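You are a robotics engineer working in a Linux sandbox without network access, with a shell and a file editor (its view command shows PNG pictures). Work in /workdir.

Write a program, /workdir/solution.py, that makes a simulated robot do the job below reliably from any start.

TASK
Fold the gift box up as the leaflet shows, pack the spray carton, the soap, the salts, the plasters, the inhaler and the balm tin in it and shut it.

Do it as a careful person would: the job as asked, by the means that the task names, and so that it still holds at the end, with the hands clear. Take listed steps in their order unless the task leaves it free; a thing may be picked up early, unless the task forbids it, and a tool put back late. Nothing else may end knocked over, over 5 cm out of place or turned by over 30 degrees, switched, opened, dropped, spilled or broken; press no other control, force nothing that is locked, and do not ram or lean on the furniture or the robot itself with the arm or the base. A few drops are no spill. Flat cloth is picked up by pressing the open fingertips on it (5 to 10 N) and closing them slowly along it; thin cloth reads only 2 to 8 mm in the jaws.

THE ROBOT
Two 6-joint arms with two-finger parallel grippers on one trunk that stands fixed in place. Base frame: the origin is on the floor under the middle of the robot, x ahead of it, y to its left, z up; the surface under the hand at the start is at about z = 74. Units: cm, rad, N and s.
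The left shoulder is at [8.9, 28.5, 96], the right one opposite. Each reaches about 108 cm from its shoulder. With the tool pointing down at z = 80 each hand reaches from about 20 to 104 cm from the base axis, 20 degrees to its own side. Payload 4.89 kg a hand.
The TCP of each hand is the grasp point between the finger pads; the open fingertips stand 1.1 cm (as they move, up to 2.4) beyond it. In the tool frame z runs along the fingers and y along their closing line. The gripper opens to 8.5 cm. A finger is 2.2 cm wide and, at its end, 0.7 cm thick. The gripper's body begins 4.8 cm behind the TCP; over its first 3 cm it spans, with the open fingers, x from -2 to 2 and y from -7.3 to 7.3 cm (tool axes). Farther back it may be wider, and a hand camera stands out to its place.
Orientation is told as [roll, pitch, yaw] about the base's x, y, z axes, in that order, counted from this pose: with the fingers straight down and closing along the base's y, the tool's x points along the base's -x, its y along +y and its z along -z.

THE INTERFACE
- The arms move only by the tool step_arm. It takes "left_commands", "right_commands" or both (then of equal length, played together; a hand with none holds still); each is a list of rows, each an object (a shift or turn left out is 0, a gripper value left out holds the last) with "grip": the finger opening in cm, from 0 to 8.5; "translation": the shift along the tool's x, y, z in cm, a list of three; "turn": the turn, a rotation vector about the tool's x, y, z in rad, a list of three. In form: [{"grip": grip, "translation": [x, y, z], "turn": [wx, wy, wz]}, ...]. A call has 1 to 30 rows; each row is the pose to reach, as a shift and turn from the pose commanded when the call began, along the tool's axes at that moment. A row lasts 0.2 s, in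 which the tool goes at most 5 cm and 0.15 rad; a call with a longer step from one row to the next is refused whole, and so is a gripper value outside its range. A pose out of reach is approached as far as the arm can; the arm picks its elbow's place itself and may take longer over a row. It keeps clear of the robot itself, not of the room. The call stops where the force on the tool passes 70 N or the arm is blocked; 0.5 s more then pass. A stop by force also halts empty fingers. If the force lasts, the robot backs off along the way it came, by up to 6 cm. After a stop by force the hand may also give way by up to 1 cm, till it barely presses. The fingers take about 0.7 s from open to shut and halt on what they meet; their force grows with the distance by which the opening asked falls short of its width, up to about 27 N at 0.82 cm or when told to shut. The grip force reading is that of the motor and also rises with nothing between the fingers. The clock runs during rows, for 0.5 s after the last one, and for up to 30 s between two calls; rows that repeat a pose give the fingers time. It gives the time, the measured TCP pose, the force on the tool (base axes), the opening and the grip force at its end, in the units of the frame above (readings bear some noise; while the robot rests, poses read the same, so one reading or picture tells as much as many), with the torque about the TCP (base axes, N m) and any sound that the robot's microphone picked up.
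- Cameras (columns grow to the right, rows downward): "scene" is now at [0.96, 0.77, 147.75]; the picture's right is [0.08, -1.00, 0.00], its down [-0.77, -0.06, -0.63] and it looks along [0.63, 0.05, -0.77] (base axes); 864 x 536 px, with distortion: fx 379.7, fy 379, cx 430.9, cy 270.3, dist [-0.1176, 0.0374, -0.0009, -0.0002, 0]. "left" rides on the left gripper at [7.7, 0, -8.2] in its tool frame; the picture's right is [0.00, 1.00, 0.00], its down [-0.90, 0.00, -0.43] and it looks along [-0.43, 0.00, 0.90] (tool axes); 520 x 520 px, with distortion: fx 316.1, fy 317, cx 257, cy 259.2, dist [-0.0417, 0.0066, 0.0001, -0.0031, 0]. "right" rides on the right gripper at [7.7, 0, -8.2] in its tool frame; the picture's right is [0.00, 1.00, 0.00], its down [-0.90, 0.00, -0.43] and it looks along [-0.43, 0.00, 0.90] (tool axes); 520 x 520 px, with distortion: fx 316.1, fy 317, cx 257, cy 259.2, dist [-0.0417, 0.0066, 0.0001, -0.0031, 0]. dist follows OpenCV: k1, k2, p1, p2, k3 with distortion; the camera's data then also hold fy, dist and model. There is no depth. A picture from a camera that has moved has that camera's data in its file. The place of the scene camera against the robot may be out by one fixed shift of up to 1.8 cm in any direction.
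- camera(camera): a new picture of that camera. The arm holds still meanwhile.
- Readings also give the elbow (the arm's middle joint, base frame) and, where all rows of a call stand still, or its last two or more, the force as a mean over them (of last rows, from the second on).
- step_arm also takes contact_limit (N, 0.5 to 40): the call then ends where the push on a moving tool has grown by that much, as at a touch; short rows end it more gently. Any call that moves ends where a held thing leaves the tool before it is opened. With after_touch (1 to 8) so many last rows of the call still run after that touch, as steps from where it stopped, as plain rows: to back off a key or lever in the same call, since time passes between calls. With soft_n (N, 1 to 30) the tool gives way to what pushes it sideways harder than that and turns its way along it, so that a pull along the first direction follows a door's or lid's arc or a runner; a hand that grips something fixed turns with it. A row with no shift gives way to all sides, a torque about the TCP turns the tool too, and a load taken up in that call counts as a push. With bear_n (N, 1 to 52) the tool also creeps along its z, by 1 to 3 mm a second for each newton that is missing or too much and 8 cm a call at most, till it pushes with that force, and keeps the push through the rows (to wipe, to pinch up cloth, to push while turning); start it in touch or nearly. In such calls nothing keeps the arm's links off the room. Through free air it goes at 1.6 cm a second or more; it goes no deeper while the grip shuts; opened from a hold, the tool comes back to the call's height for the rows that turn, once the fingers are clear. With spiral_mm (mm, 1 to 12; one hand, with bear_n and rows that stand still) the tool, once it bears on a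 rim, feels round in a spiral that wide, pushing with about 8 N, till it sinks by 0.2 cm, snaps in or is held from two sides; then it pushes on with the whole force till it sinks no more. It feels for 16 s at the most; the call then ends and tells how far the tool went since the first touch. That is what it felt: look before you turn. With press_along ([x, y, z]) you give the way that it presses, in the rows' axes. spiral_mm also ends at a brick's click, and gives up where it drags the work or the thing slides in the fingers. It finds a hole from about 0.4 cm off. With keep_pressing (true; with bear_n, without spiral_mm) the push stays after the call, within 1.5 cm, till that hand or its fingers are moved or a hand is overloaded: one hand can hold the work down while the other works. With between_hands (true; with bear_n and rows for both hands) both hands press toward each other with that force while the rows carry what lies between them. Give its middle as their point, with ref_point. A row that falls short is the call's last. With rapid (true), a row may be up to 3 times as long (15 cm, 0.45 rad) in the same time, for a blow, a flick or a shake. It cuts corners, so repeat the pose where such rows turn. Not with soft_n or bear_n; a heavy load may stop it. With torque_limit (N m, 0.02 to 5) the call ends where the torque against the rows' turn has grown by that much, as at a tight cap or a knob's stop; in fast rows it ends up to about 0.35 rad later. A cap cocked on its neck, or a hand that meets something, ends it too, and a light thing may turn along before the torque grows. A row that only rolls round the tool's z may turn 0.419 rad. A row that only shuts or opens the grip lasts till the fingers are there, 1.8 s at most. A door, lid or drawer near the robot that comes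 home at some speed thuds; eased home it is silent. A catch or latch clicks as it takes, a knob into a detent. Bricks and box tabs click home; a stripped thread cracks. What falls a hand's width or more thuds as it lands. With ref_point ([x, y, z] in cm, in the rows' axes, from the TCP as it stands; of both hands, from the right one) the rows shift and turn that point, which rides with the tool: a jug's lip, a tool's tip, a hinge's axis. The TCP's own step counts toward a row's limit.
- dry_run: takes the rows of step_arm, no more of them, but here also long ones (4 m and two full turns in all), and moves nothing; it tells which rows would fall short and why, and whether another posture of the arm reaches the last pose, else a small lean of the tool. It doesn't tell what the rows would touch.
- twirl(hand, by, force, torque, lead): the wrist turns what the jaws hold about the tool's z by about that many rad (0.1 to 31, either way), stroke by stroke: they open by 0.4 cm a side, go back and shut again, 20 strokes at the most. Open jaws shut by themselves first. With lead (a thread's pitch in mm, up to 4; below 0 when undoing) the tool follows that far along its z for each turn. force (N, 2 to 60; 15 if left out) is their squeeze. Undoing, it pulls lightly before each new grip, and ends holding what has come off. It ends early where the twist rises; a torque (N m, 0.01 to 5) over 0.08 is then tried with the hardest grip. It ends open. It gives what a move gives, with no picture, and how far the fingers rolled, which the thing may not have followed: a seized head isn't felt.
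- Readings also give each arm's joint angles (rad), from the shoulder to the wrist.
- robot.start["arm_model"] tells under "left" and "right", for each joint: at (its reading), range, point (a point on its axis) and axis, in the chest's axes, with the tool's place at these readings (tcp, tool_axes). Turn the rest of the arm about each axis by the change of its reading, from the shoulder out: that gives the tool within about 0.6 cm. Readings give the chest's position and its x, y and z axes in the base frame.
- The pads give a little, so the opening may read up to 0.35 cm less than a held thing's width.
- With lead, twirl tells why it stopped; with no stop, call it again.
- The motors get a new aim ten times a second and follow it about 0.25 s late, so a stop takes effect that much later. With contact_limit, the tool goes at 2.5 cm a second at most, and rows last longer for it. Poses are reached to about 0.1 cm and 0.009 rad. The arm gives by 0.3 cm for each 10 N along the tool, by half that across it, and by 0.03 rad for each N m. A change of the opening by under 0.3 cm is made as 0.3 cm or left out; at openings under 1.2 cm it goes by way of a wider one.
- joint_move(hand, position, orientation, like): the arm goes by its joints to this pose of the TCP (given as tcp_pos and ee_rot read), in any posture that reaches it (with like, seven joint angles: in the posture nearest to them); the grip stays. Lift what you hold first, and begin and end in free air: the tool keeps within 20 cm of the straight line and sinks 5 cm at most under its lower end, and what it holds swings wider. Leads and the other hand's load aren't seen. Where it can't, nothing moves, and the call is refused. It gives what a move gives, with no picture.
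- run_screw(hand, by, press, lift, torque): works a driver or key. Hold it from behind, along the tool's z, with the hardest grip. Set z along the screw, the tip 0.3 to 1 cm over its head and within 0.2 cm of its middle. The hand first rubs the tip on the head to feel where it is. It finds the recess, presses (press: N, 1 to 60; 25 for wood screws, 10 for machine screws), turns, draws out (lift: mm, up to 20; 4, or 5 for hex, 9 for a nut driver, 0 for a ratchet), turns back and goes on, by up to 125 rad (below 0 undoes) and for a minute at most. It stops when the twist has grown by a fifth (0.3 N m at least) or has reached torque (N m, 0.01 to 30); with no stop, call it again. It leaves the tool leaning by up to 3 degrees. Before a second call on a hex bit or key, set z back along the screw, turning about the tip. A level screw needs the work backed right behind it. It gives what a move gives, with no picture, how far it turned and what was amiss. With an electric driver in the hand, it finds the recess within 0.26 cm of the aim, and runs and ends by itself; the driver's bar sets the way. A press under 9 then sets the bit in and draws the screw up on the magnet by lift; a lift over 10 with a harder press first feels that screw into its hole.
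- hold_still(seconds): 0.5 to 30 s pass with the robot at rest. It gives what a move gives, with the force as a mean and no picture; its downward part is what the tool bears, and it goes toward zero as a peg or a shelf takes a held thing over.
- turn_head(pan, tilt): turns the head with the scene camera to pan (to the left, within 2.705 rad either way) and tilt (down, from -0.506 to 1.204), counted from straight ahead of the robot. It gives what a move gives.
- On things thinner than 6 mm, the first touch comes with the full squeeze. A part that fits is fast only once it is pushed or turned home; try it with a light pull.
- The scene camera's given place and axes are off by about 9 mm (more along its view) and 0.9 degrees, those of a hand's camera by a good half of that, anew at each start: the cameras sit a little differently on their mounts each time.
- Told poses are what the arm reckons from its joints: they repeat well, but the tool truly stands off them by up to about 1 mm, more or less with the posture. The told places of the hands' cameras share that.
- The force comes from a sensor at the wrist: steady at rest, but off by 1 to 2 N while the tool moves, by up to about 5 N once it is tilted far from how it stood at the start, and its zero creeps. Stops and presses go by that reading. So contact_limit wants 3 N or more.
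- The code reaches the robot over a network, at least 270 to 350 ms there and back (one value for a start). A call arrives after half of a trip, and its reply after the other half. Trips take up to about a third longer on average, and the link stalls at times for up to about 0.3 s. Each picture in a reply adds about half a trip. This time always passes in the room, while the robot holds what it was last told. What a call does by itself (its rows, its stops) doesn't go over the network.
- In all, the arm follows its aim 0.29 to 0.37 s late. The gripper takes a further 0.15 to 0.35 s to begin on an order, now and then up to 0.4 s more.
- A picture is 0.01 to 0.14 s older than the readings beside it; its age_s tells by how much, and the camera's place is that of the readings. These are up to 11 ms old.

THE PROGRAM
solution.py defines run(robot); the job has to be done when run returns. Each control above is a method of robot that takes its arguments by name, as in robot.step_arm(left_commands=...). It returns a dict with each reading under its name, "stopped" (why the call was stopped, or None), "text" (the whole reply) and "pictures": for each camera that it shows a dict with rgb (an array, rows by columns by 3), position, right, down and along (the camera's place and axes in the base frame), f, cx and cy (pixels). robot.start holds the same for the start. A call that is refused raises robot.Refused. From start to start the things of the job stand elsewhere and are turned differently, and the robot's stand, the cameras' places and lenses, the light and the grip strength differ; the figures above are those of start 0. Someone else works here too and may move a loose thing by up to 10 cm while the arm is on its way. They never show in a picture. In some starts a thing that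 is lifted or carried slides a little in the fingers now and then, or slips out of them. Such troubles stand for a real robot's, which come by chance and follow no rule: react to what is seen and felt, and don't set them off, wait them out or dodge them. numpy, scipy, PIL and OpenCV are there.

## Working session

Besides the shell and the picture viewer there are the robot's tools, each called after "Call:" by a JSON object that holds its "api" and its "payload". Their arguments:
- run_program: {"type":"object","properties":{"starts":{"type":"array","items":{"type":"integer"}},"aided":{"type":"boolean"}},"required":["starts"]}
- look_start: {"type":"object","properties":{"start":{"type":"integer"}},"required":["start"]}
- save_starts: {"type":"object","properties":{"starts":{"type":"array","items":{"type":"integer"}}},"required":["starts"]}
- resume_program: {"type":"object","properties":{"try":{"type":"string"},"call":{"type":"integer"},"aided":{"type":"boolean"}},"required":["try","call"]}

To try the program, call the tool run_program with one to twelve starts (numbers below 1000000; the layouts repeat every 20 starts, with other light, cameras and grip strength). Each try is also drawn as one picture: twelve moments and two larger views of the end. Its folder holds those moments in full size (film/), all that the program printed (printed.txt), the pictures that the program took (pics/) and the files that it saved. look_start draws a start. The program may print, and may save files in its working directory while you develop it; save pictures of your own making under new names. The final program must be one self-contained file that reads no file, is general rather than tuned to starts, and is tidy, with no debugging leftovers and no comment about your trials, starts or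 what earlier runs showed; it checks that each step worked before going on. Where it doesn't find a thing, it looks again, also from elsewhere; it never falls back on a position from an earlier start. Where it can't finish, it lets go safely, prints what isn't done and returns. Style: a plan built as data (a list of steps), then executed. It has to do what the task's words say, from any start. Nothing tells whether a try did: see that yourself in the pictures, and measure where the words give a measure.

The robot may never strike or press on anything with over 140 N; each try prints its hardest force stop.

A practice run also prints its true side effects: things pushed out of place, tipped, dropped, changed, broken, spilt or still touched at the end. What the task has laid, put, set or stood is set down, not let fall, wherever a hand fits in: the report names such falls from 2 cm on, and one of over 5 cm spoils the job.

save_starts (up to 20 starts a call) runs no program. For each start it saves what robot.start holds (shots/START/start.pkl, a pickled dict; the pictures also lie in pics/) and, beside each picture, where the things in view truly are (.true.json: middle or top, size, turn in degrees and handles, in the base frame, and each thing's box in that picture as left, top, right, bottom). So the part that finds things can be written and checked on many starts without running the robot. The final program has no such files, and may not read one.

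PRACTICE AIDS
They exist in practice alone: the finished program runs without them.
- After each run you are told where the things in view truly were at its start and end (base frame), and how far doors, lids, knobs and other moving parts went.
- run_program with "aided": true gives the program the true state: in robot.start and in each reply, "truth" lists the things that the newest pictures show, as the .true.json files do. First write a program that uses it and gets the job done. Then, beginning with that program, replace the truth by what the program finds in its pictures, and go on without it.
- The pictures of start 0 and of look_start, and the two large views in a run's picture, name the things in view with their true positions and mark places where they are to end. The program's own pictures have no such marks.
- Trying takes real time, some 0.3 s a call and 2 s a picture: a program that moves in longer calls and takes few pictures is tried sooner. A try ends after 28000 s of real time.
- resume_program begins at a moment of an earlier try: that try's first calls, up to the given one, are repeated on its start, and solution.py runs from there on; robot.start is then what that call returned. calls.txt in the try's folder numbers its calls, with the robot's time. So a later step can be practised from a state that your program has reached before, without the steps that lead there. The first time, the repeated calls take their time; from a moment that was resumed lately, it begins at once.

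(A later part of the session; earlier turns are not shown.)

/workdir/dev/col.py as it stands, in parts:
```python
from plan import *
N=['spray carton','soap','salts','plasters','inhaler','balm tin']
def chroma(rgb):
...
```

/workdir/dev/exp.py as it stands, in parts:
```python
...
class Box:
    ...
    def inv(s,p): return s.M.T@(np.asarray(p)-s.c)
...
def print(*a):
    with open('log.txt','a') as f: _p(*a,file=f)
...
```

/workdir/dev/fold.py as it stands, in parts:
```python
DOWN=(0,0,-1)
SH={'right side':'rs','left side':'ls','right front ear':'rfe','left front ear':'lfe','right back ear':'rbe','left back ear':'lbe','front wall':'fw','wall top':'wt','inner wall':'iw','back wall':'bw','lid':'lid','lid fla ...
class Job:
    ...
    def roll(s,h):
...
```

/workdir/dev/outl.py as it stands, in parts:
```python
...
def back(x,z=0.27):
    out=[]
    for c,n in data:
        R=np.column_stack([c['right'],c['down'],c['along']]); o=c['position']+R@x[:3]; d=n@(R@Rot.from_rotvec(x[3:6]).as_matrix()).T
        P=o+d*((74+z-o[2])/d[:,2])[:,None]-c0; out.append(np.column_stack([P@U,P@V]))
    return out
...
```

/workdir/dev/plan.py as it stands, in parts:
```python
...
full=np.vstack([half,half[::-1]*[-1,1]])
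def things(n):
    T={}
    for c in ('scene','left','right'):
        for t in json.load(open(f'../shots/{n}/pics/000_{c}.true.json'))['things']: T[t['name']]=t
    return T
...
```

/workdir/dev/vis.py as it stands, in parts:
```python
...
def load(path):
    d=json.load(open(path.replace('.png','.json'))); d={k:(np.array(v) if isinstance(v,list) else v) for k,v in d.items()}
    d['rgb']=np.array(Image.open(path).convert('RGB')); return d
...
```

```bash
mkdir -p /workdir/dev/src; cd /workdir/dev
cat > src/a_head.py <<'EOF'
"""Fold the gift box up from its flat blank, pack the six things in it and shut it.

Box frame: u runs along the long creases, away from the robot; v runs from the front wall
toward the lid; z is the height over the table. Lengths are in cm, angles in degrees.
"""
import math
from dataclasses import dataclass, replace

import cv2
import numpy as np
from scipy.spatial.transform import Rotation

UP = np.array([0.0, 0.0, 1.0])
HANDS = ('left', 'right')
NOMINAL_TABLE = 74.0


class Trouble(Exception):
    """A step did not work."""


class Slipped(Trouble):
    """The carried thing has left the fingers."""


def vec(*values):
    return np.array(values, float)


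def unit(v):
    return np.asarray(v, float) / np.linalg.norm(v)


def sin(degrees):
    return math.sin(math.radians(degrees))


def cos(degrees):
    return math.cos(math.radians(degrees))


def turn(axis, degrees):
    """Rotation matrix about a unit axis."""
    return cv2.Rodrigues(np.asarray(axis, float) * math.radians(degrees))[0]


def wrap(degrees, period=360.0):
    return (degrees + period / 2) % period - period / 2


def frame(z, x):
    """Tool axes with the fingers along z and the camera on the side of x."""
    z = unit(z)
    x = unit(x - z * np.dot(x, z))
    return np.column_stack([x, np.cross(z, x), z])


def upright(yaw):
    """Tool axes with the fingers straight down; at yaw 0 the camera is toward the robot."""
    return frame(-UP, vec(-cos(yaw), -sin(yaw), 0))


def tip_reach(opening):
    """How far the fingertips stand beyond the TCP."""
    return float(np.interp(opening, [0, 2, 4, 6, 8.5], [2.4, 2.35, 2.15, 1.8, 1.1]))


def robust_fit(residuals, start, prior, sigma, rounds=4):
    """Gauss-Newton with Cauchy weights and a Gaussian prior; gives the values and their spread."""
    x = np.array(start, float)
    for _ in range(rounds):
        r = residuals(x)
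        jacobian = np.column_stack([(residuals(x + step) - r) * 1e3 for step in np.diag(sigma) * 1e-3])
        weighted = jacobian.T / (1 + r * r)
        spread = np.linalg.inv(weighted @ jacobian + np.eye(len(x)))
        x -= sigma * (spread @ (weighted @ r + (x - prior) / sigma))
    return x, sigma * np.sqrt(np.diag(spread))


EOF
cat > src/b_view.py <<'EOF'
# ---------------------------------------------------------------- pictures

class Camera:
    """What is learnt about one camera: how it really sits, and how it shows the table's wood."""

    def __init__(self, shift, tilt):
        self.mount = np.zeros(6)
        self.slack = vec(shift, shift, shift, tilt, tilt, tilt)
        self.wood = vec(0.2, -0.34, 5.0)


class View:
    """One picture, with its colours told as differences from the table's wood."""

    def __init__(self, picture, camera):
        self.camera = camera
        self.told_place = np.asarray(picture['position'], float)
        self.told_axes = np.column_stack([picture[key] for key in ('right', 'down', 'along')])
        self.focal = vec(picture['f'], picture.get('fy', picture['f']))
        self.centre = vec(picture['cx'], picture['cy'])
        self.dist = np.asarray(picture.get('dist', np.zeros(5)), float)
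        logs = np.log(cv2.GaussianBlur(picture['rgb'].astype(np.float32), (0, 0), 0.7) + 6)
        tint = np.dstack([logs[..., 0] - logs[..., 1], logs[..., 2] - logs[..., 1], logs.mean(2)])
        woody = (abs(tint - camera.wood) < (0.14, 0.17, 0.8)).all(2)
        if woody.mean() > 0.06:
            camera.wood = np.median(tint[woody], 0).astype(float)
        self.red, self.blue, self.light = np.moveaxis(tint - camera.wood, 2, 0).astype(np.float32)
        self.wood = (abs(self.red) < 0.17) & (abs(self.blue) < 0.2) & (self.light > -1.1)
        self.card = (self.red < -0.3) & (abs(self.blue) < 0.27)

    def pose(self, mount=None):
        mount = self.camera.mount if mount is None else mount
        return (self.told_place + self.told_axes @ mount[:3],
                self.told_axes @ cv2.Rodrigues(np.radians(mount[3:]))[0])

    def project(self, points, mount=None):
        """Pixels of points in the base frame; far outside the picture for those out of sight."""
        place, axes = self.pose(mount)
        local = (points - place) @ axes
        x, y = np.moveaxis(local[..., :2] / np.maximum(local[..., 2:], 1e-3), -1, 0)
        k1, k2, p1, p2, k3 = self.dist
        r = x * x + y * y
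        bend = 1 + r * (k1 + r * (k2 + r * k3))
        pixels = np.stack([x * bend + 2 * p1 * x * y + p2 * (r + 2 * x * x),
                           y * bend + p1 * (r + 2 * y * y) + 2 * p2 * x * y], -1) * self.focal + self.centre
        return np.where((r < 2.5)[..., None], pixels, -1000.0)

    def rays(self, pixels):
        matrix = np.array([[self.focal[0], 0, self.centre[0]], [0, self.focal[1], self.centre[1]], [0, 0, 1]])
        flat = cv2.undistortPoints(np.asarray(pixels, float).reshape(-1, 1, 2), matrix, self.dist)[:, 0]
        return np.column_stack([flat, np.ones(len(flat))]) @ self.pose()[1].T

    def on_level(self, points, z):
        """Where the lines of sight through the points meet a level plane."""
        place = self.pose()[0]
        sight = points - place
        return place + sight * (z - place[2]) / np.minimum(sight[..., 2:], -1e-3)

    def shows(self, pixels, margin=4):
        return ((pixels > margin) & (pixels < np.array(self.red.shape[::-1]) - 1 - margin)).all(-1)

    @staticmethod
    def sample(image, pixels):
        pixels = pixels.astype(np.float32)
        return cv2.remap(image.astype(np.float32), pixels[..., 0], pixels[..., 1], cv2.INTER_LINEAR)


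class Grid:
    """Square cells over the table."""

    def __init__(self, low, high, cell, z):
        self.low, self.cell = np.asarray(low, float), cell
        x, y = np.meshgrid(*[np.arange(a, b, cell) for a, b in zip(low, high)], indexing='ij')
        self.points = np.dstack([x, y, np.full_like(x, z)])
        self.shape = x.shape

    def paint(self, polygons):
        mask = np.zeros(self.shape, np.uint8)
        for polygon in polygons:
            cells = (polygon[:, :2] - self.low) / self.cell
            cv2.fillPoly(mask, [np.round(cells[:, ::-1] * 16).astype(np.int32)], 1, shift=4)
        return mask > 0

    def distance_to(self, mask):
        return cv2.distanceTransform((~mask).astype(np.uint8), cv2.DIST_L2, 5) * self.cell


# ---------------------------------------------------------------- the box

CARD = 0.3


class Panel:
    """One face of the blank. Its outline starts and ends at the crease that joins it to its parent."""

    def __init__(self, parent, outward, outline, creases=()):
        self.parent = parent
        self.outline = np.array(outline, float)
        self.outward = vec(*outward, 0)
        self.hinge = vec(*self.outline[[0, -1]].mean(0), 0)
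        self.axis = np.cross(self.outward, UP)
        ends = np.roll(self.outline, -1, 0)
        handed = np.sign(np.sum(self.outline[:, 0] * ends[:, 1] - self.outline[:, 1] * ends[:, 0]))
        edge = []
        for index, (a, b) in enumerate(zip(self.outline, ends)):
            length = np.linalg.norm(b - a)
            along = (b - a) / length
            cut = index not in creases and index < len(ends) - 1
            for s in np.linspace(0.35, length - 0.35, int(length / 0.6)):
                edge.append([*(a + along * s), 0, *along, 0, handed * along[1], -handed * along[0], 0, cut])
        edge = np.array(edge)
        self.edge, self.along, self.normal, self.cut = edge[:, :3], edge[:, 3:6], edge[:, 6:9], edge[:, 9] > 0
        self.grid = Grid(self.outline.min(0) - 0.2, self.outline.max(0) + 0.2, 0.05, 0)
        self.mask = self.grid.paint([self.outline])

    def contains(self, points):
        cells = np.clip(np.round((points[:, :2] - self.grid.low) / self.grid.cell), 0, np.array(self.mask.shape) - 1)
        return self.mask[tuple(cells.astype(int).T)]


def mirrored(half):
    return half + [(-u, v) for u, v in reversed(half)]


def cut_blank():
    """The blank's panels, parents first."""
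    panels = {
        'base': Panel(None, (0, 1), mirrored([(9.65, -7.15), (9.65, 7.15)]), (0, 1, 2)),
        'front wall': Panel('base', (0, -1), mirrored([(9.85, -7.15), (9.85, -11.98)]), (1,)),
        'wall top': Panel('front wall', (0, -1), mirrored([(9.5, -11.98), (9.5, -12.65)]), (1,)),
        'inner wall': Panel('wall top', (0, -1), mirrored(
            [(9.45, -12.65), (9.05, -17.1), (6.9, -17.1), (6.8, -17.4), (3.7, -17.4), (3.6, -17.1)])),
        'back wall': Panel('base', (0, 1), mirrored([(9.65, 7.15), (9.65, 11.95)]), (1,)),
        'lid': Panel('back wall', (0, 1), mirrored([(9.2, 11.95), (9.2, 25.25)]), (0, 1, 2)),
        'flap': Panel('lid', (0, 1), mirrored([(8.7, 25.25), (7.57, 29.2)])),
    }
    for name, s in (('far', 1), ('near', -1)):
        side = name + ' side'
        panels[side] = Panel('base', (s, 0), [(s * 9.65, -6.84), (s * 14.44, -6.84), (s * 14.44, 6.84), (s * 9.65, 6.84)],
                             (0, 2))
        for end, t, length in (('front', -1, 12.72), ('back', 1, 12.33)):
            outline = [(9.95, 6.84), (9.95, length), (13.2, length), (14.24, length - 2), (14.24, 6.84)]
            panels[f'{name} {end} ear'] = Panel(side, (0, t), [(s * u, t * v) for u, v in outline])
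        outline = [(9.2, 12.55), (10.2, 12.9), (11.3, 13.9), (12.3, 15.3), (13.12, 17.0), (13.12, 23.1), (9.2, 24.6)]
        panels[name + ' wing'] = Panel('lid', (s, 0), [(s * u, v) for u, v in outline])
    return panels


PANELS = cut_blank()


@dataclass
class Box:
    """Where the box is, and how far each of its creases is folded."""
    x: float
    y: float
    yaw: float
    lid_side: int
    table: float
    angles: dict

    def folded(self, angles):
        return replace(self, angles={**self.angles, **angles})

    def axes(self):
        return turn(UP, self.yaw) * (1, self.lid_side, 1)

    def point(self, local):
        return np.asarray(local, float) @ self.axes().T + (self.x, self.y, self.table)

    def way(self, *local):
        return self.axes() @ local

    def local(self, point):
        return (point - vec(self.x, self.y, self.table)) @ self.axes()

    def tool(self, tip, z=(0, 0, -1), x=(-1, 0, 0), opening=0.0):
        """The TCP pose that puts the point between the fingertips at tip."""
        axes = frame(self.way(*z), self.way(*x))
        return self.point(tip) - axes[:, 2] * tip_reach(opening), axes

    def placements(self):
        """For each panel, the axes and origin that take its flat coordinates to the base frame."""
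        placed = {'base': (self.axes(), self.point((0, 0, CARD / 2)))}
        for name, panel in PANELS.items():
            if panel.parent:
                axes, origin = placed[panel.parent]
                folded = axes @ turn(panel.axis, self.angles.get(name, 0))
                placed[name] = folded, origin + (axes - folded) @ panel.hinge
        return placed

    def faces(self):
        return [PANELS[name].outline @ axes[:, :2].T + origin for name, (axes, origin) in self.placements().items()]

    def rim(self):
        """Points along the edges of all panels."""
        return np.vstack([PANELS[name].edge @ axes.T + origin for name, (axes, origin) in self.placements().items()])


def card_depth(placed, eye, targets):
    """At what share of the way to each target the line of sight first meets the card."""
    nearest = np.full(len(targets), np.inf)
    for name, (axes, origin) in placed.items():
        start, sight = (eye - origin) @ axes, (targets - eye) @ axes
        share = (math.copysign(CARD / 2, start[2]) - start[2]) / np.where(sight[:, 2] == 0, 1e-9, sight[:, 2])
        hit = (share > 0) & PANELS[name].contains(start + sight * share[:, None])
        nearest = np.where(hit, np.minimum(nearest, share), nearest)
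    return nearest


class Edges:
    """The box's edges that a view should show, matched with the card's borders in it within reach (cm)."""

    def __init__(self, box, view, reach, names=PANELS):
        self.view = view
        placed, eye = box.placements(), view.pose()[0]
        parts = []
        for index, (name, panel) in enumerate(PANELS.items()):
            if name in names:
                axes, origin = placed[name]
                face = UP * math.copysign(CARD / 2, (eye - origin) @ axes[:, 2])
                count = len(panel.edge)
                parts.append((np.full(count, index), panel.edge + face, (panel.edge + face) @ axes.T + origin,
                              panel.along @ axes.T, panel.normal @ axes.T, np.tile(-2 * axes @ face, (count, 1)),
                              panel.cut))
        owner, flat, points, along, normal, through, cut = map(np.concatenate, zip(*parts))
        scale = view.focal[0] / np.linalg.norm(points - eye, axis=1)
        pixels = view.project(points)
        tangent = view.project(points + 0.05 * along) - pixels
        across = tangent[:, ::-1] * (1, -1) / (np.linalg.norm(tangent, axis=1, keepdims=True) + 1e-9)
        cut_shown = cut & (np.sum((eye - points) * normal, 1) > 0)
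        outward = view.project(points + 0.1 * normal + cut_shown[:, None] * through) - pixels
        across *= np.sign(np.sum(across * outward, 1))[:, None]
        cut_width = cut_shown * np.sum(across * (view.project(points + through) - pixels), 1)
        shown = view.shows(pixels) & (np.linalg.norm(tangent, axis=1) > 0.015 * scale)
        shown &= card_depth(placed, eye, points) > 0.99
        open_behind = np.isinf(card_depth(placed, eye, eye + view.rays(pixels + 3 * across)))
        shown &= open_behind | (cut_width > 2.2)
        offset, found, missing = self.search(pixels, across, reach * scale)
        keep = shown & found
        self.owner, self.flat, self.across = owner[keep], flat[keep], across[keep]
        self.target = (pixels + across * offset[:, None])[keep]
        self.noise = np.hypot(0.6, 0.06 * scale[keep])
        self.found, self.missing = int(keep.sum()), int((shown & missing).sum())

    def search(self, pixels, across, reach):
        """Along each edge's normal, the nearest place where green gives way to bare card or wood."""
        half = int(min(reach.max(), 40) + 4)
        steps = np.arange(-half, half + 1.0)
        spots = pixels[:, None] + across[:, None] * steps[:, None]
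        red, blue = self.view.sample(self.view.red, spots), self.view.sample(self.view.blue, spots)
        green, bare = red < -0.31, (red > -0.22) & (blue < 0.22)

        def at(image, shift):
            return image[:, 3 + shift:image.shape[1] - 3 + shift]

        border = at(green, 0) & ~at(green, 1) & at(green & (blue < 0.3), -2) & (at(bare, 1) | at(bare, 2) | at(bare, 3))
        offsets = steps[3:-3] + (-0.31 - at(red, 0)) / np.maximum(at(red, 1) - at(red, 0), 1e-3)
        offsets = np.where(border & self.view.shows(spots[:, 3:-3]), offsets, 1e3)
        offset = offsets[np.arange(len(offsets)), abs(offsets).argmin(1)]
        found = abs(offset) < np.maximum(reach, 1.2)
        unhidden = ((green & (blue < 0.3)) | bare)[:, half - 3:half + 4].all(1)
        return offset, found, ~found & unhidden

    def support(self):
        return self.found / (self.found + self.missing + 1)

    def errors(self, placed, mount):
        axes, origins = (np.array(part)[self.owner] for part in zip(*placed.values()))
        points = np.einsum('nij,nj->ni', axes, self.flat) + origins
        return np.sum((self.view.project(points, mount) - self.target) * self.across, 1) / self.noise


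def fit_box(box, matches, slack, prior=None, cameras=()):
    """Fit the box's place, the angles named in slack and the given cameras' mounts to matched edges."""
    def pack(b):
        return [b.x, b.y, b.yaw] + [b.angles.get(name, 0) for name in slack]

    def unpack(values):
        moved = replace(box, x=values[0], y=values[1], yaw=values[2]).folded(dict(zip(slack, values[3:])))
        return moved, dict(zip(cameras, values[3 + len(slack):].reshape(-1, 6)))

    def residuals(values):
        moved, mounts = unpack(values)
        placed = moved.placements()
        return np.concatenate([edges.errors(placed, mounts.get(edges.view.camera)) for edges in matches])

    start = np.concatenate([pack(box)] + [camera.mount for camera in cameras])
    centre = np.concatenate([pack(prior or box), np.zeros(6 * len(cameras))])
    sigma = np.concatenate([[1.0, 1.0, 3.0], list(slack.values())] + [camera.slack for camera in cameras])
    values, spread = robust_fit(residuals, start, centre, sigma, 8 if cameras else 4)
    moved, mounts = unpack(values)
    for camera, mount in mounts.items():
        camera.mount = mount
    return moved, spread[:3]


def track_box(box, view, slack, reaches=(1.0, 0.5, 0.25)):
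    """Follow the box from where it last was; gives it with its matched edges and its place's spread."""
    prior = box
    for reach in reaches:
        box, spread = fit_box(box, [Edges(box, view, reach)], slack, prior)
    return box, Edges(box, view, 0.2), spread


def search_box(guesses, view, span):
    """The guess, shifted by up to span, that covers the most green and the least wood."""
    first = guesses[0]
    middle, cell, size = vec(first.x, first.y), 0.4, 36
    wide, narrow = (Grid(middle - r, middle + r, cell, first.table) for r in (size + span, size))
    evidence = view.sample(view.card * 1.0 - view.wood, view.project(wide.points))
    best = []
    for guess in guesses:
        shadow = narrow.paint([view.on_level(face, guess.table) for face in guess.faces()])
        scores = cv2.matchTemplate(evidence, shadow.astype(np.float32), cv2.TM_CCORR)
        shift = np.array(np.unravel_index(scores.argmax(), scores.shape)) * cell - span
        best.append((scores.max(), replace(guess, x=guess.x + shift[0], y=guess.y + shift[1])))
    return max(best, key=lambda pair: pair[0])[1]


def scan_crease(box, view, name, angles):
    """The angle of one crease that the view bears out best, and how many edge points agree with it."""
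    moving = {name}
    for child, panel in PANELS.items():
        if panel.parent in moving:
            moving.add(child)
    matches = [Edges(box.folded({name: angle}), view, 0.2, moving) for angle in angles]
    scores = [edges.found - 0.5 * edges.missing for edges in matches]
    return float(angles[int(np.argmax(scores))]), max(scores)


EOF
cat > t_find.py <<'EOF'
import sys,pickle,json,time
exec(open('src/a_head.py').read()+open('src/b_view.py').read())
tp=json.load(open('truepose.json'))
for n in range(20):
    s=pickle.load(open(f'../shots/{n}/start.pkl','rb')); t=time.time()
    v=View(s['pictures']['scene'],Camera(1.5,1.2))
    b=search_box([Box(60,0,y,sd,74,{}) for y in range(-48,49,4) for sd in (1,-1)],v,28); t1=time.time()
    b2,e,sp=track_box(b,v,{},(2,1.2,0.8))
    b2,sp=fit_box(b2,[Edges(b2,v,0.8)],{},cameras=[v.camera]); e=Edges(b2,v,0.2)
    print(n,'%.1f %.1f %.0f %d | %.1f %.1f %.1f'%(b.x,b.y,b.yaw,b.lid_side,b2.x,b2.y,b2.yaw),tp[n],e.found,e.missing,'%.1fs %.1fs'%(t1-t,time.time()-t1))
EOF
python3 t_find.py
```

```text
0 55.2 13.2 8 -1 | 54.9 13.4 7.1 [54.264, 14.676, -172.464] 226 1 0.3s 0.1s
1 63.2 0.4 16 -1 | 62.6 0.1 17.1 [59.901, -1.183, -162.977] 226 1 0.3s 0.1s
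2 50.8 -10.4 8 1 | 49.9 -10.9 7.8 [46.721, -12.526, 7.72] 229 2 0.3s 0.1s
3 52.0 -10.8 12 1 | 52.2 -10.3 10.5 [51.885, -7.473, 11.176] 226 1 0.3s 0.1s
4 59.2 1.6 -32 -1 | 59.0 1.9 -32.6 [57.614, 3.425, 147.165] 214 3 0.3s 0.1s
5 67.6 -4.8 -12 -1 | 66.5 -4.7 -10.3 [64.787, -3.042, 170.258] 225 1 0.4s 0.1s
6 63.2 -8.8 -28 -1 | 62.8 -9.0 -27.8 [60.293, -9.069, 151.049] 227 1 0.3s 0.1s
7 71.2 8.0 -24 -1 | 71.1 7.6 -23.6 [71.179, 5.695, 156.001] 229 1 0.3s 0.1s
8 57.2 8.0 -16 -1 | 57.1 7.9 -16.1 [57.042, 8.43, 163.325] 226 3 0.3s 0.1s
9 59.2 -3.6 -8 -1 | 58.7 -3.5 -10.2 [57.703, -1.575, 170.563] 230 1 0.4s 0.1s
10 67.2 -3.6 -20 -1 | 66.8 -3.7 -20.0 [65.121, -3.048, 159.507] 228 1 0.4s 0.1s
11 52.0 -14.4 -28 -1 | 51.3 -14.1 -29.6 [51.21, -14.475, 150.826] 229 1 0.3s 0.1s
12 56.4 8.8 8 -1 | 56.5 8.7 6.5 [56.945, 8.271, -173.188] 230 2 0.3s 0.1s
13 61.6 -2.8 16 1 | 61.1 -3.0 15.6 [59.919, -2.719, 15.367] 228 2 0.3s 0.1s
14 48.8 -8.4 12 -1 | 48.9 -8.3 10.8 [47.375, -7.6, -168.527] 229 1 0.3s 0.1s
15 59.2 7.2 -16 -1 | 58.8 7.0 -17.6 [58.483, 8.055, 162.538] 228 1 0.3s 0.1s
16 49.2 -3.6 16 -1 | 48.6 -3.5 14.2 [46.198, -3.185, -165.373] 226 0 0.3s 0.1s
17 55.2 -14.4 24 -1 | 55.3 -14.2 23.5 [54.731, -16.01, -156.631] 227 1 0.3s 0.1s
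18 72.0 4.0 4 -1 | 70.8 3.9 5.5 [67.167, 1.602, -175.338] 226 0 0.3s 0.1s
19 50.8 -1.2 20 1 | 51.2 -1.1 18.4 [51.832, -1.6, 17.965] 221 5 0.3s 0.1s
```

```bash
cd /workdir/dev; cat > src/c_things.py <<'EOF'
# ---------------------------------------------------------------- the things to pack

@dataclass(frozen=True)
class Kind:
    size: tuple
    colour: object
    is_round: bool = False


def is_white(v):
    return (abs(v.red + 0.19) < 0.13) & (v.blue > 0.19) & (v.blue < 0.45) & (v.light > -0.45)


KINDS = {
    'spray carton': Kind((8.2, 3.3, 3.3), lambda v: (v.red < -0.3) & (v.blue > 0.45) & (v.blue > 0.62 - v.light)),
    'soap': Kind((5.5, 3.6, 2.0), is_white),
    'salts': Kind((4.5, 3.2, 2.2), lambda v: (v.red > -0.06) & (v.red < 0.45) & (v.blue > 0.28 + 0.2 * v.red.clip(0))),
    'plasters': Kind((6.0, 3.4, 1.7), lambda v: (v.red < 0.13) & (v.red > -0.3) & (v.blue < -0.42)),
    'inhaler': Kind((7.2, 2.2, 2.2), lambda v: (v.red > 0.17) & (v.blue < -0.22)),
    'balm tin': Kind((3.7, 3.7, 1.8), lambda v: (v.red > 0.4) & (v.blue > -0.1) & (v.blue < 0.36), True),
}


@dataclass
class Thing:
    """A thing as it rests: yaw is the way of its length, size its length, width and height."""
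    name: str
    x: float
    y: float
    yaw: float
    floor: float
    size: tuple
    score: float = 0.0

    def middle(self):
        return vec(self.x, self.y, self.floor + self.size[2] / 2)

    def corners(self):
        return solid(self.name, self.size) @ turn(UP, self.yaw).T + self.middle()

    def top(self):
        """Points that cover its top face."""
        a, b = np.meshgrid(*[np.linspace(-s / 2, s / 2, int(s / 0.4) + 2) for s in self.size[:2]])
        points = np.column_stack([a.ravel(), b.ravel(), np.full(a.size, self.size[2] / 2)])
        if KINDS[self.name].is_round:
            points = points[np.hypot(points[:, 0], points[:, 1]) < self.size[0] / 2 + 0.1]
        return points @ turn(UP, self.yaw).T + self.middle()


def solid(name, size):
    """Corner points of a thing about its middle."""
    if KINDS[name].is_round:
        ring = [(cos(a), sin(a)) for a in range(0, 360, 15)]
        if size[0] == size[1]:
            return np.array([(a, b, c) for a, b in ring for c in (-1, 1)]) * size / 2
        return np.array([(a, c, b) for a, b in ring for c in (-1, 1)]) * size / 2
    return np.array([(a, b, c) for a in (-1, 1) for b in (-1, 1) for c in (-1, 1)]) * size / 2


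def resting_sizes(name):
    """The sizes that a thing shows on each face it can rest on, the usual one first."""
    a, b, c = KINDS[name].size
    return list(dict.fromkeys([(a, b, c), (a, c, b)] + ([] if KINDS[name].is_round else [(b, c, a)])))


def blobs(view, name, scale, near=None):
    """Outlines of the patches that have a thing's colour and about its area, at scale pixels a cm."""
    colour = KINDS[name].colour(view)
    kernel = cv2.getStructuringElement(cv2.MORPH_ELLIPSE, (int(scale * 0.25) * 2 + 1,) * 2)
    a, b, c = KINDS[name].size
    for mask in (colour, colour | is_white(view) & (view.light > 0.1)):
        closed = cv2.morphologyEx(mask.astype(np.uint8), cv2.MORPH_CLOSE, kernel)
        closed = cv2.morphologyEx(closed, cv2.MORPH_OPEN, np.ones((3, 3), np.uint8))
        for contour in cv2.findContours(closed, cv2.RETR_LIST, cv2.CHAIN_APPROX_NONE)[0]:
            hull = cv2.convexHull(contour)
            area = cv2.contourArea(hull)
            if not 0.2 * b * c < area / scale ** 2 < 4 * a * b or area < 25:
                continue
            if near is not None and np.linalg.norm(hull[:, 0].mean(0) - near[0]) > near[1] * scale:
                continue
            left, top, width, height = cv2.boundingRect(hull)
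            if colour[top:top + height, left:left + width].sum() < 0.15 * area:
                continue
            ring = np.vstack([hull[:, 0], hull[:1, 0]]).astype(float)
            run = np.concatenate([[0], np.cumsum(np.linalg.norm(np.diff(ring, axis=0), axis=1))])
            stops = np.linspace(0, run[-1], 60, endpoint=False)
            yield np.column_stack([np.interp(stops, run, ring[:, 0]), np.interp(stops, run, ring[:, 1])])


def outside_by(outline, corners):
    """How far each outline point lies outside the hull of the corners, in pixels."""
    hull = corners[cv2.convexHull(corners.astype(np.float32), returnPoints=False)[:, 0]]
    sides = np.roll(hull, -1, 0) - hull
    normals = sides[:, ::-1] * (1, -1) / (np.linalg.norm(sides, axis=1, keepdims=True) + 1e-9)
    return np.max(outline @ normals.T - np.sum(hull * normals, 1), 1)


def fit_outline(view, outline, corners_at, start, sigma):
    """Fit a solid's pose to an outline; gives the pose and the share of the outline and area that agree."""
    scale = view.focal[0] / np.linalg.norm(corners_at(start).mean(0) - view.pose()[0])
    noise = math.hypot(0.7, 0.06 * scale)
    values = start
    for slack in (3 * noise, noise):
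        def residuals(x):
            return (outside_by(outline, view.project(corners_at(x))) + 0.4) / slack
        values, _ = robust_fit(residuals, values, start, sigma, 5)
    agree = np.mean(1 / (1 + (residuals(values) / 1.8) ** 4))
    areas = [cv2.contourArea(cv2.convexHull(p.astype(np.float32))) for p in (outline, view.project(corners_at(values)))]
    return values, agree * min(1.0, 1.2 * min(areas) / max(areas))


def spot_thing(view, name, floor, near=None, sizes=None):
    """The best match of a thing in a view, within near = (point, radius) if that is given; or None."""
    eye, axes = view.pose()
    aim = near[0] if near else view.on_level(eye + axes[:, 2], floor)
    scale = view.focal[0] / np.linalg.norm(aim - eye)
    best = None
    for outline in blobs(view, name, scale, near and (view.project(aim), near[1])):
        middle = outline.mean(0)
        beside = outline + (outline - middle) / np.linalg.norm(outline - middle, axis=1, keepdims=True) * 0.7 * scale
        on_table = view.sample(view.wood | view.card, beside[None]).mean()
        if on_table < 0.4 or not view.shows(outline, 2).all():
            continue
        for size in sizes or [KINDS[name].size]:
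            plan = view.on_level(eye + view.rays(outline), floor + 0.7 * size[2])[:, :2]
            (x, y), (a, b), yaw = cv2.minAreaRect(plan.astype(np.float32))
            if not 0.5 * size[0] < max(a, b) < 3 * size[0]:
                continue
            yaw += 0 if a > b else 90
            for first in (yaw, yaw + 90) if max(a, b) < 1.5 * min(a, b) else (yaw,):
                pose, score = fit_outline(view, outline, lambda p: Thing(name, *p, floor, size).corners(),
                                          vec(x, y, first), vec(1, 1, 20))
                score *= min(1.0, 0.4 + 0.75 * on_table) * (1.0 if size == KINDS[name].size else 0.92)
                if best is None or score > best.score:
                    best = Thing(name, *pose, floor, size, score)
    return best


EOF
cat > t_items.py <<'EOF'
import sys,pickle,json,time
exec(''.join(open('src/'+f).read() for f in ('a_head.py','b_view.py','c_things.py')))
from plan import things
tp=json.load(open('truepose.json'))
res={k:[] for k in KINDS}; t0=time.time()
for n in range(20):
    s=pickle.load(open(f'../shots/{n}/start.pkl','rb')); T=things(n)
    for cam in ('scene','left','right'):
        v=View(s['pictures'][cam],Camera(1.5,1.2))
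        if cam=='scene':
            b=search_box([Box(60,0,y,sd,74,{}) for y in range(-48,49,4) for sd in (1,-1)],v,28)
            b2,e,sp=track_box(b,v,{},(2,1.2,0.8)); e=Edges(b2,v,0.8)
            bt=replace(b2,x=tp[n][0],y=tp[n][1],yaw=wrap(tp[n][2],180)); pl=bt.placements()
            v.camera.mount,_=robust_fit(lambda m:e.errors(pl,m),np.zeros(6),np.zeros(6),v.camera.slack,12)
        for k in KINDS:
            th=spot_thing(v,k,74); t=T[k]
            p=v.project(np.array(t['centre'])); vis=v.shows(p,25) and (cam=='scene' or p[1]<280)
            if th is None:
                if vis: print(n,cam,k,'missed')
                continue
            err=np.hypot(th.x-t['centre'][0],th.y-t['centre'][1]); ey=wrap(th.yaw-t['yaw'],180)*(k!='balm tin')
            if err>2.5:
                if th.score>0.5 or vis: print(n,cam,k,'WRONG %.2f'%th.score,'at %.0f %.0f'%(th.x,th.y),'visible' if vis else '')
            else:
                res[k].append((cam=='scene',th.score,err,abs(ey)))
                if th.score<0.7 or abs(ey)>10: print(n,cam,k,'weak %.2f err %.1f %.0f'%(th.score,err,ey))
np.set_printoptions(precision=2,suppress=True)
for k,r in res.items():
    r=np.array(r)
    for sc in (1,0): q=r[r[:,0]==sc][:,1:]; print(k,sc,len(q),np.median(q,0),q[:,0].min().round(2),q[:,1:].max(0))
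print(time.time()-t0)
EOF
python3 t_items.py
```

```text
0 scene spray carton missed
0 scene salts WRONG 0.80 at 58 -50 visible
0 right salts weak 0.51 err 0.6 0
1 scene spray carton weak 0.35 err 1.0 -3
1 scene salts WRONG 0.79 at 68 -50 visible
1 scene balm tin WRONG 0.76 at 62 -58 visible
1 left spray carton missed
1 left soap weak 0.63 err 0.6 -5
1 left balm tin weak 0.31 err 1.3 -0
1 right inhaler weak 0.64 err 0.3 2
2 scene spray carton weak 0.42 err 0.8 1
2 scene balm tin WRONG 0.74 at 46 -58 visible
2 left spray carton weak 0.50 err 0.4 -2
2 left salts weak 0.46 err 0.5 -1
2 left balm tin weak 0.50 err 0.4 -0
3 scene spray carton weak 0.63 err 0.8 1
3 scene salts WRONG 0.78 at 57 -50 visible
3 scene balm tin WRONG 0.76 at 52 -58 visible
4 scene spray carton missed
4 scene salts WRONG 0.80 at 63 -56 visible
4 scene inhaler WRONG 0.19 at 63 67 visible
4 scene balm tin WRONG 0.72 at 57 -64 visible
4 right salts weak 0.59 err 0.5 8
5 scene spray carton missed
5 scene salts WRONG 0.83 at 63 -60 visible
5 scene balm tin WRONG 0.70 at 57 -69 visible
5 left spray carton missed
5 left balm tin weak 0.62 err 0.1 -0
6 scene spray carton weak 0.28 err 0.5 8
6 scene soap weak 0.65 err 0.2 3
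6 scene salts WRONG 0.80 at 68 -55 visible
6 scene balm tin WRONG 0.62 at 62 -64 visible
6 left spray carton missed
6 left balm tin weak 0.64 err 0.4 -0
6 right salts weak 0.59 err 0.8 3
7 scene spray carton weak 0.38 err 0.5 7
7 scene salts WRONG 0.78 at 73 -50 visible
7 scene balm tin WRONG 0.55 at 67 -58 visible
7 right salts weak 0.58 err 0.6 9
8 scene spray carton weak 0.50 err 0.5 4
8 scene salts WRONG 0.78 at 63 -50 visible
8 scene balm tin WRONG 0.63 at 57 -58 visible
9 scene spray carton weak 0.38 err 0.2 1
9 scene salts WRONG 0.73 at 57 -55 visible
9 scene balm tin WRONG 0.74 at 52 -63 visible
10 scene spray carton weak 0.31 err 0.6 4
10 scene salts WRONG 0.81 at 68 -60 visible
10 scene balm tin WRONG 0.58 at 62 -69 visible
10 left spray carton weak 0.47 err 0.7 3
10 left balm tin weak 0.32 err 0.5 -0
11 scene spray carton weak 0.68 err 0.5 0
11 scene salts WRONG 0.78 at 52 -66 visible
11 left spray carton weak 0.45 err 0.2 0
12 scene spray carton weak 0.47 err 0.5 -4
12 scene balm tin WRONG 0.61 at 57 -58 visible
12 left spray carton weak 0.42 err 0.7 3
12 right salts missed
13 scene spray carton weak 0.35 err 1.1 1
13 scene salts WRONG 0.74 at 62 -50 visible
13 scene balm tin WRONG 0.70 at 56 -58 visible
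13 left spray carton missed
13 right salts weak 0.59 err 0.4 -2
13 right inhaler weak 0.65 err 0.6 -0
14 scene spray carton weak 0.38 err 0.6 -0
14 scene salts WRONG 0.81 at 52 -60 visible
14 scene balm tin WRONG 0.75 at 47 -68 visible
14 left spray carton missed
14 left soap weak 0.58 err 0.1 6
14 left balm tin weak 0.64 err 0.4 0
14 right inhaler weak 0.62 err 0.4 1
15 scene spray carton weak 0.43 err 0.6 0
15 scene balm tin WRONG 0.65 at 57 -59 visible
15 right soap WRONG 0.65 at 110 -28 
15 right plasters weak 0.66 err 0.2 2
16 scene spray carton weak 0.65 err 0.6 -2
16 scene salts WRONG 0.73 at 52 -55 visible
16 scene balm tin WRONG 0.81 at 46 -63 visible
17 scene spray carton weak 0.43 err 0.5 -0
17 scene salts WRONG 0.82 at 63 -65 visible
17 scene balm tin WRONG 0.70 at 57 -73 visible
17 left spray carton weak 0.64 err 0.7 2
17 left balm tin weak 0.27 err 1.3 -0
17 right salts weak 0.68 err 0.8 7
18 scene spray carton missed
18 scene salts WRONG 0.80 at 73 -55 visible
18 scene balm tin WRONG 0.56 at 67 -63 visible
18 left spray carton missed
18 left balm tin weak 0.60 err 1.3 -0
19 scene spray carton missed
19 scene balm tin WRONG 0.76 at 51 -68 visible
19 right plasters weak 0.58 err 0.4 1
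spray carton 1 15 [0.42 0.57 1.36] 0.28 [1.09 7.66]
spray carton 0 6 [0.49 0.64 2.08] 0.42 [0.71 3.3 ]
soap 1 20 [0.96 0.37 0.76] 0.65 [1.38 7.39]
soap 0 17 [0.88 0.61 0.93] 0.58 [0.88 5.57]
salts 1 4 [0.8  0.32 4.66] 0.77 [0.47 7.17]
salts 0 17 [0.74 0.49 1.96] 0.46 [0.95 8.79]
plasters 1 20 [0.99 0.26 1.03] 0.92 [0.65 3.99]
plasters 0 17 [0.97 0.56 0.47] 0.58 [0.99 2.66]
inhaler 1 19 [0.99 0.19 0.78] 0.88 [0.36 2.58]
inhaler 0 19 [0.96 0.56 0.72] 0.62 [0.97 1.94]
balm tin 1 2 [0.77 0.44 0.  ] 0.73 [0.56 0.  ]
balm tin 0 19 [0.72 0.48 0.  ] 0.27 [1.31 0.  ]
22.4706130027771
```

```bash
cd /workdir; ls; ls dev dev/src; wc dev/src/*
```

```text
__pycache__
dev
pics
runs
shots
solution.py
start0
dev:
base.py
col.py
crops.py
exp.py
fold.py
layout.py
lg
ls_
mk
outl.py
plan.py
src
t1.py
t_find.py
t_items.py
truepose.json
vis.py

dev/src:
a_head.py
b_view.py
c_things.py
   79   309  2207 dev/src/a_head.py
  331  1945 16039 dev/src/b_view.py
  138   891  6689 dev/src/c_things.py
  548  3145 24935 total
```

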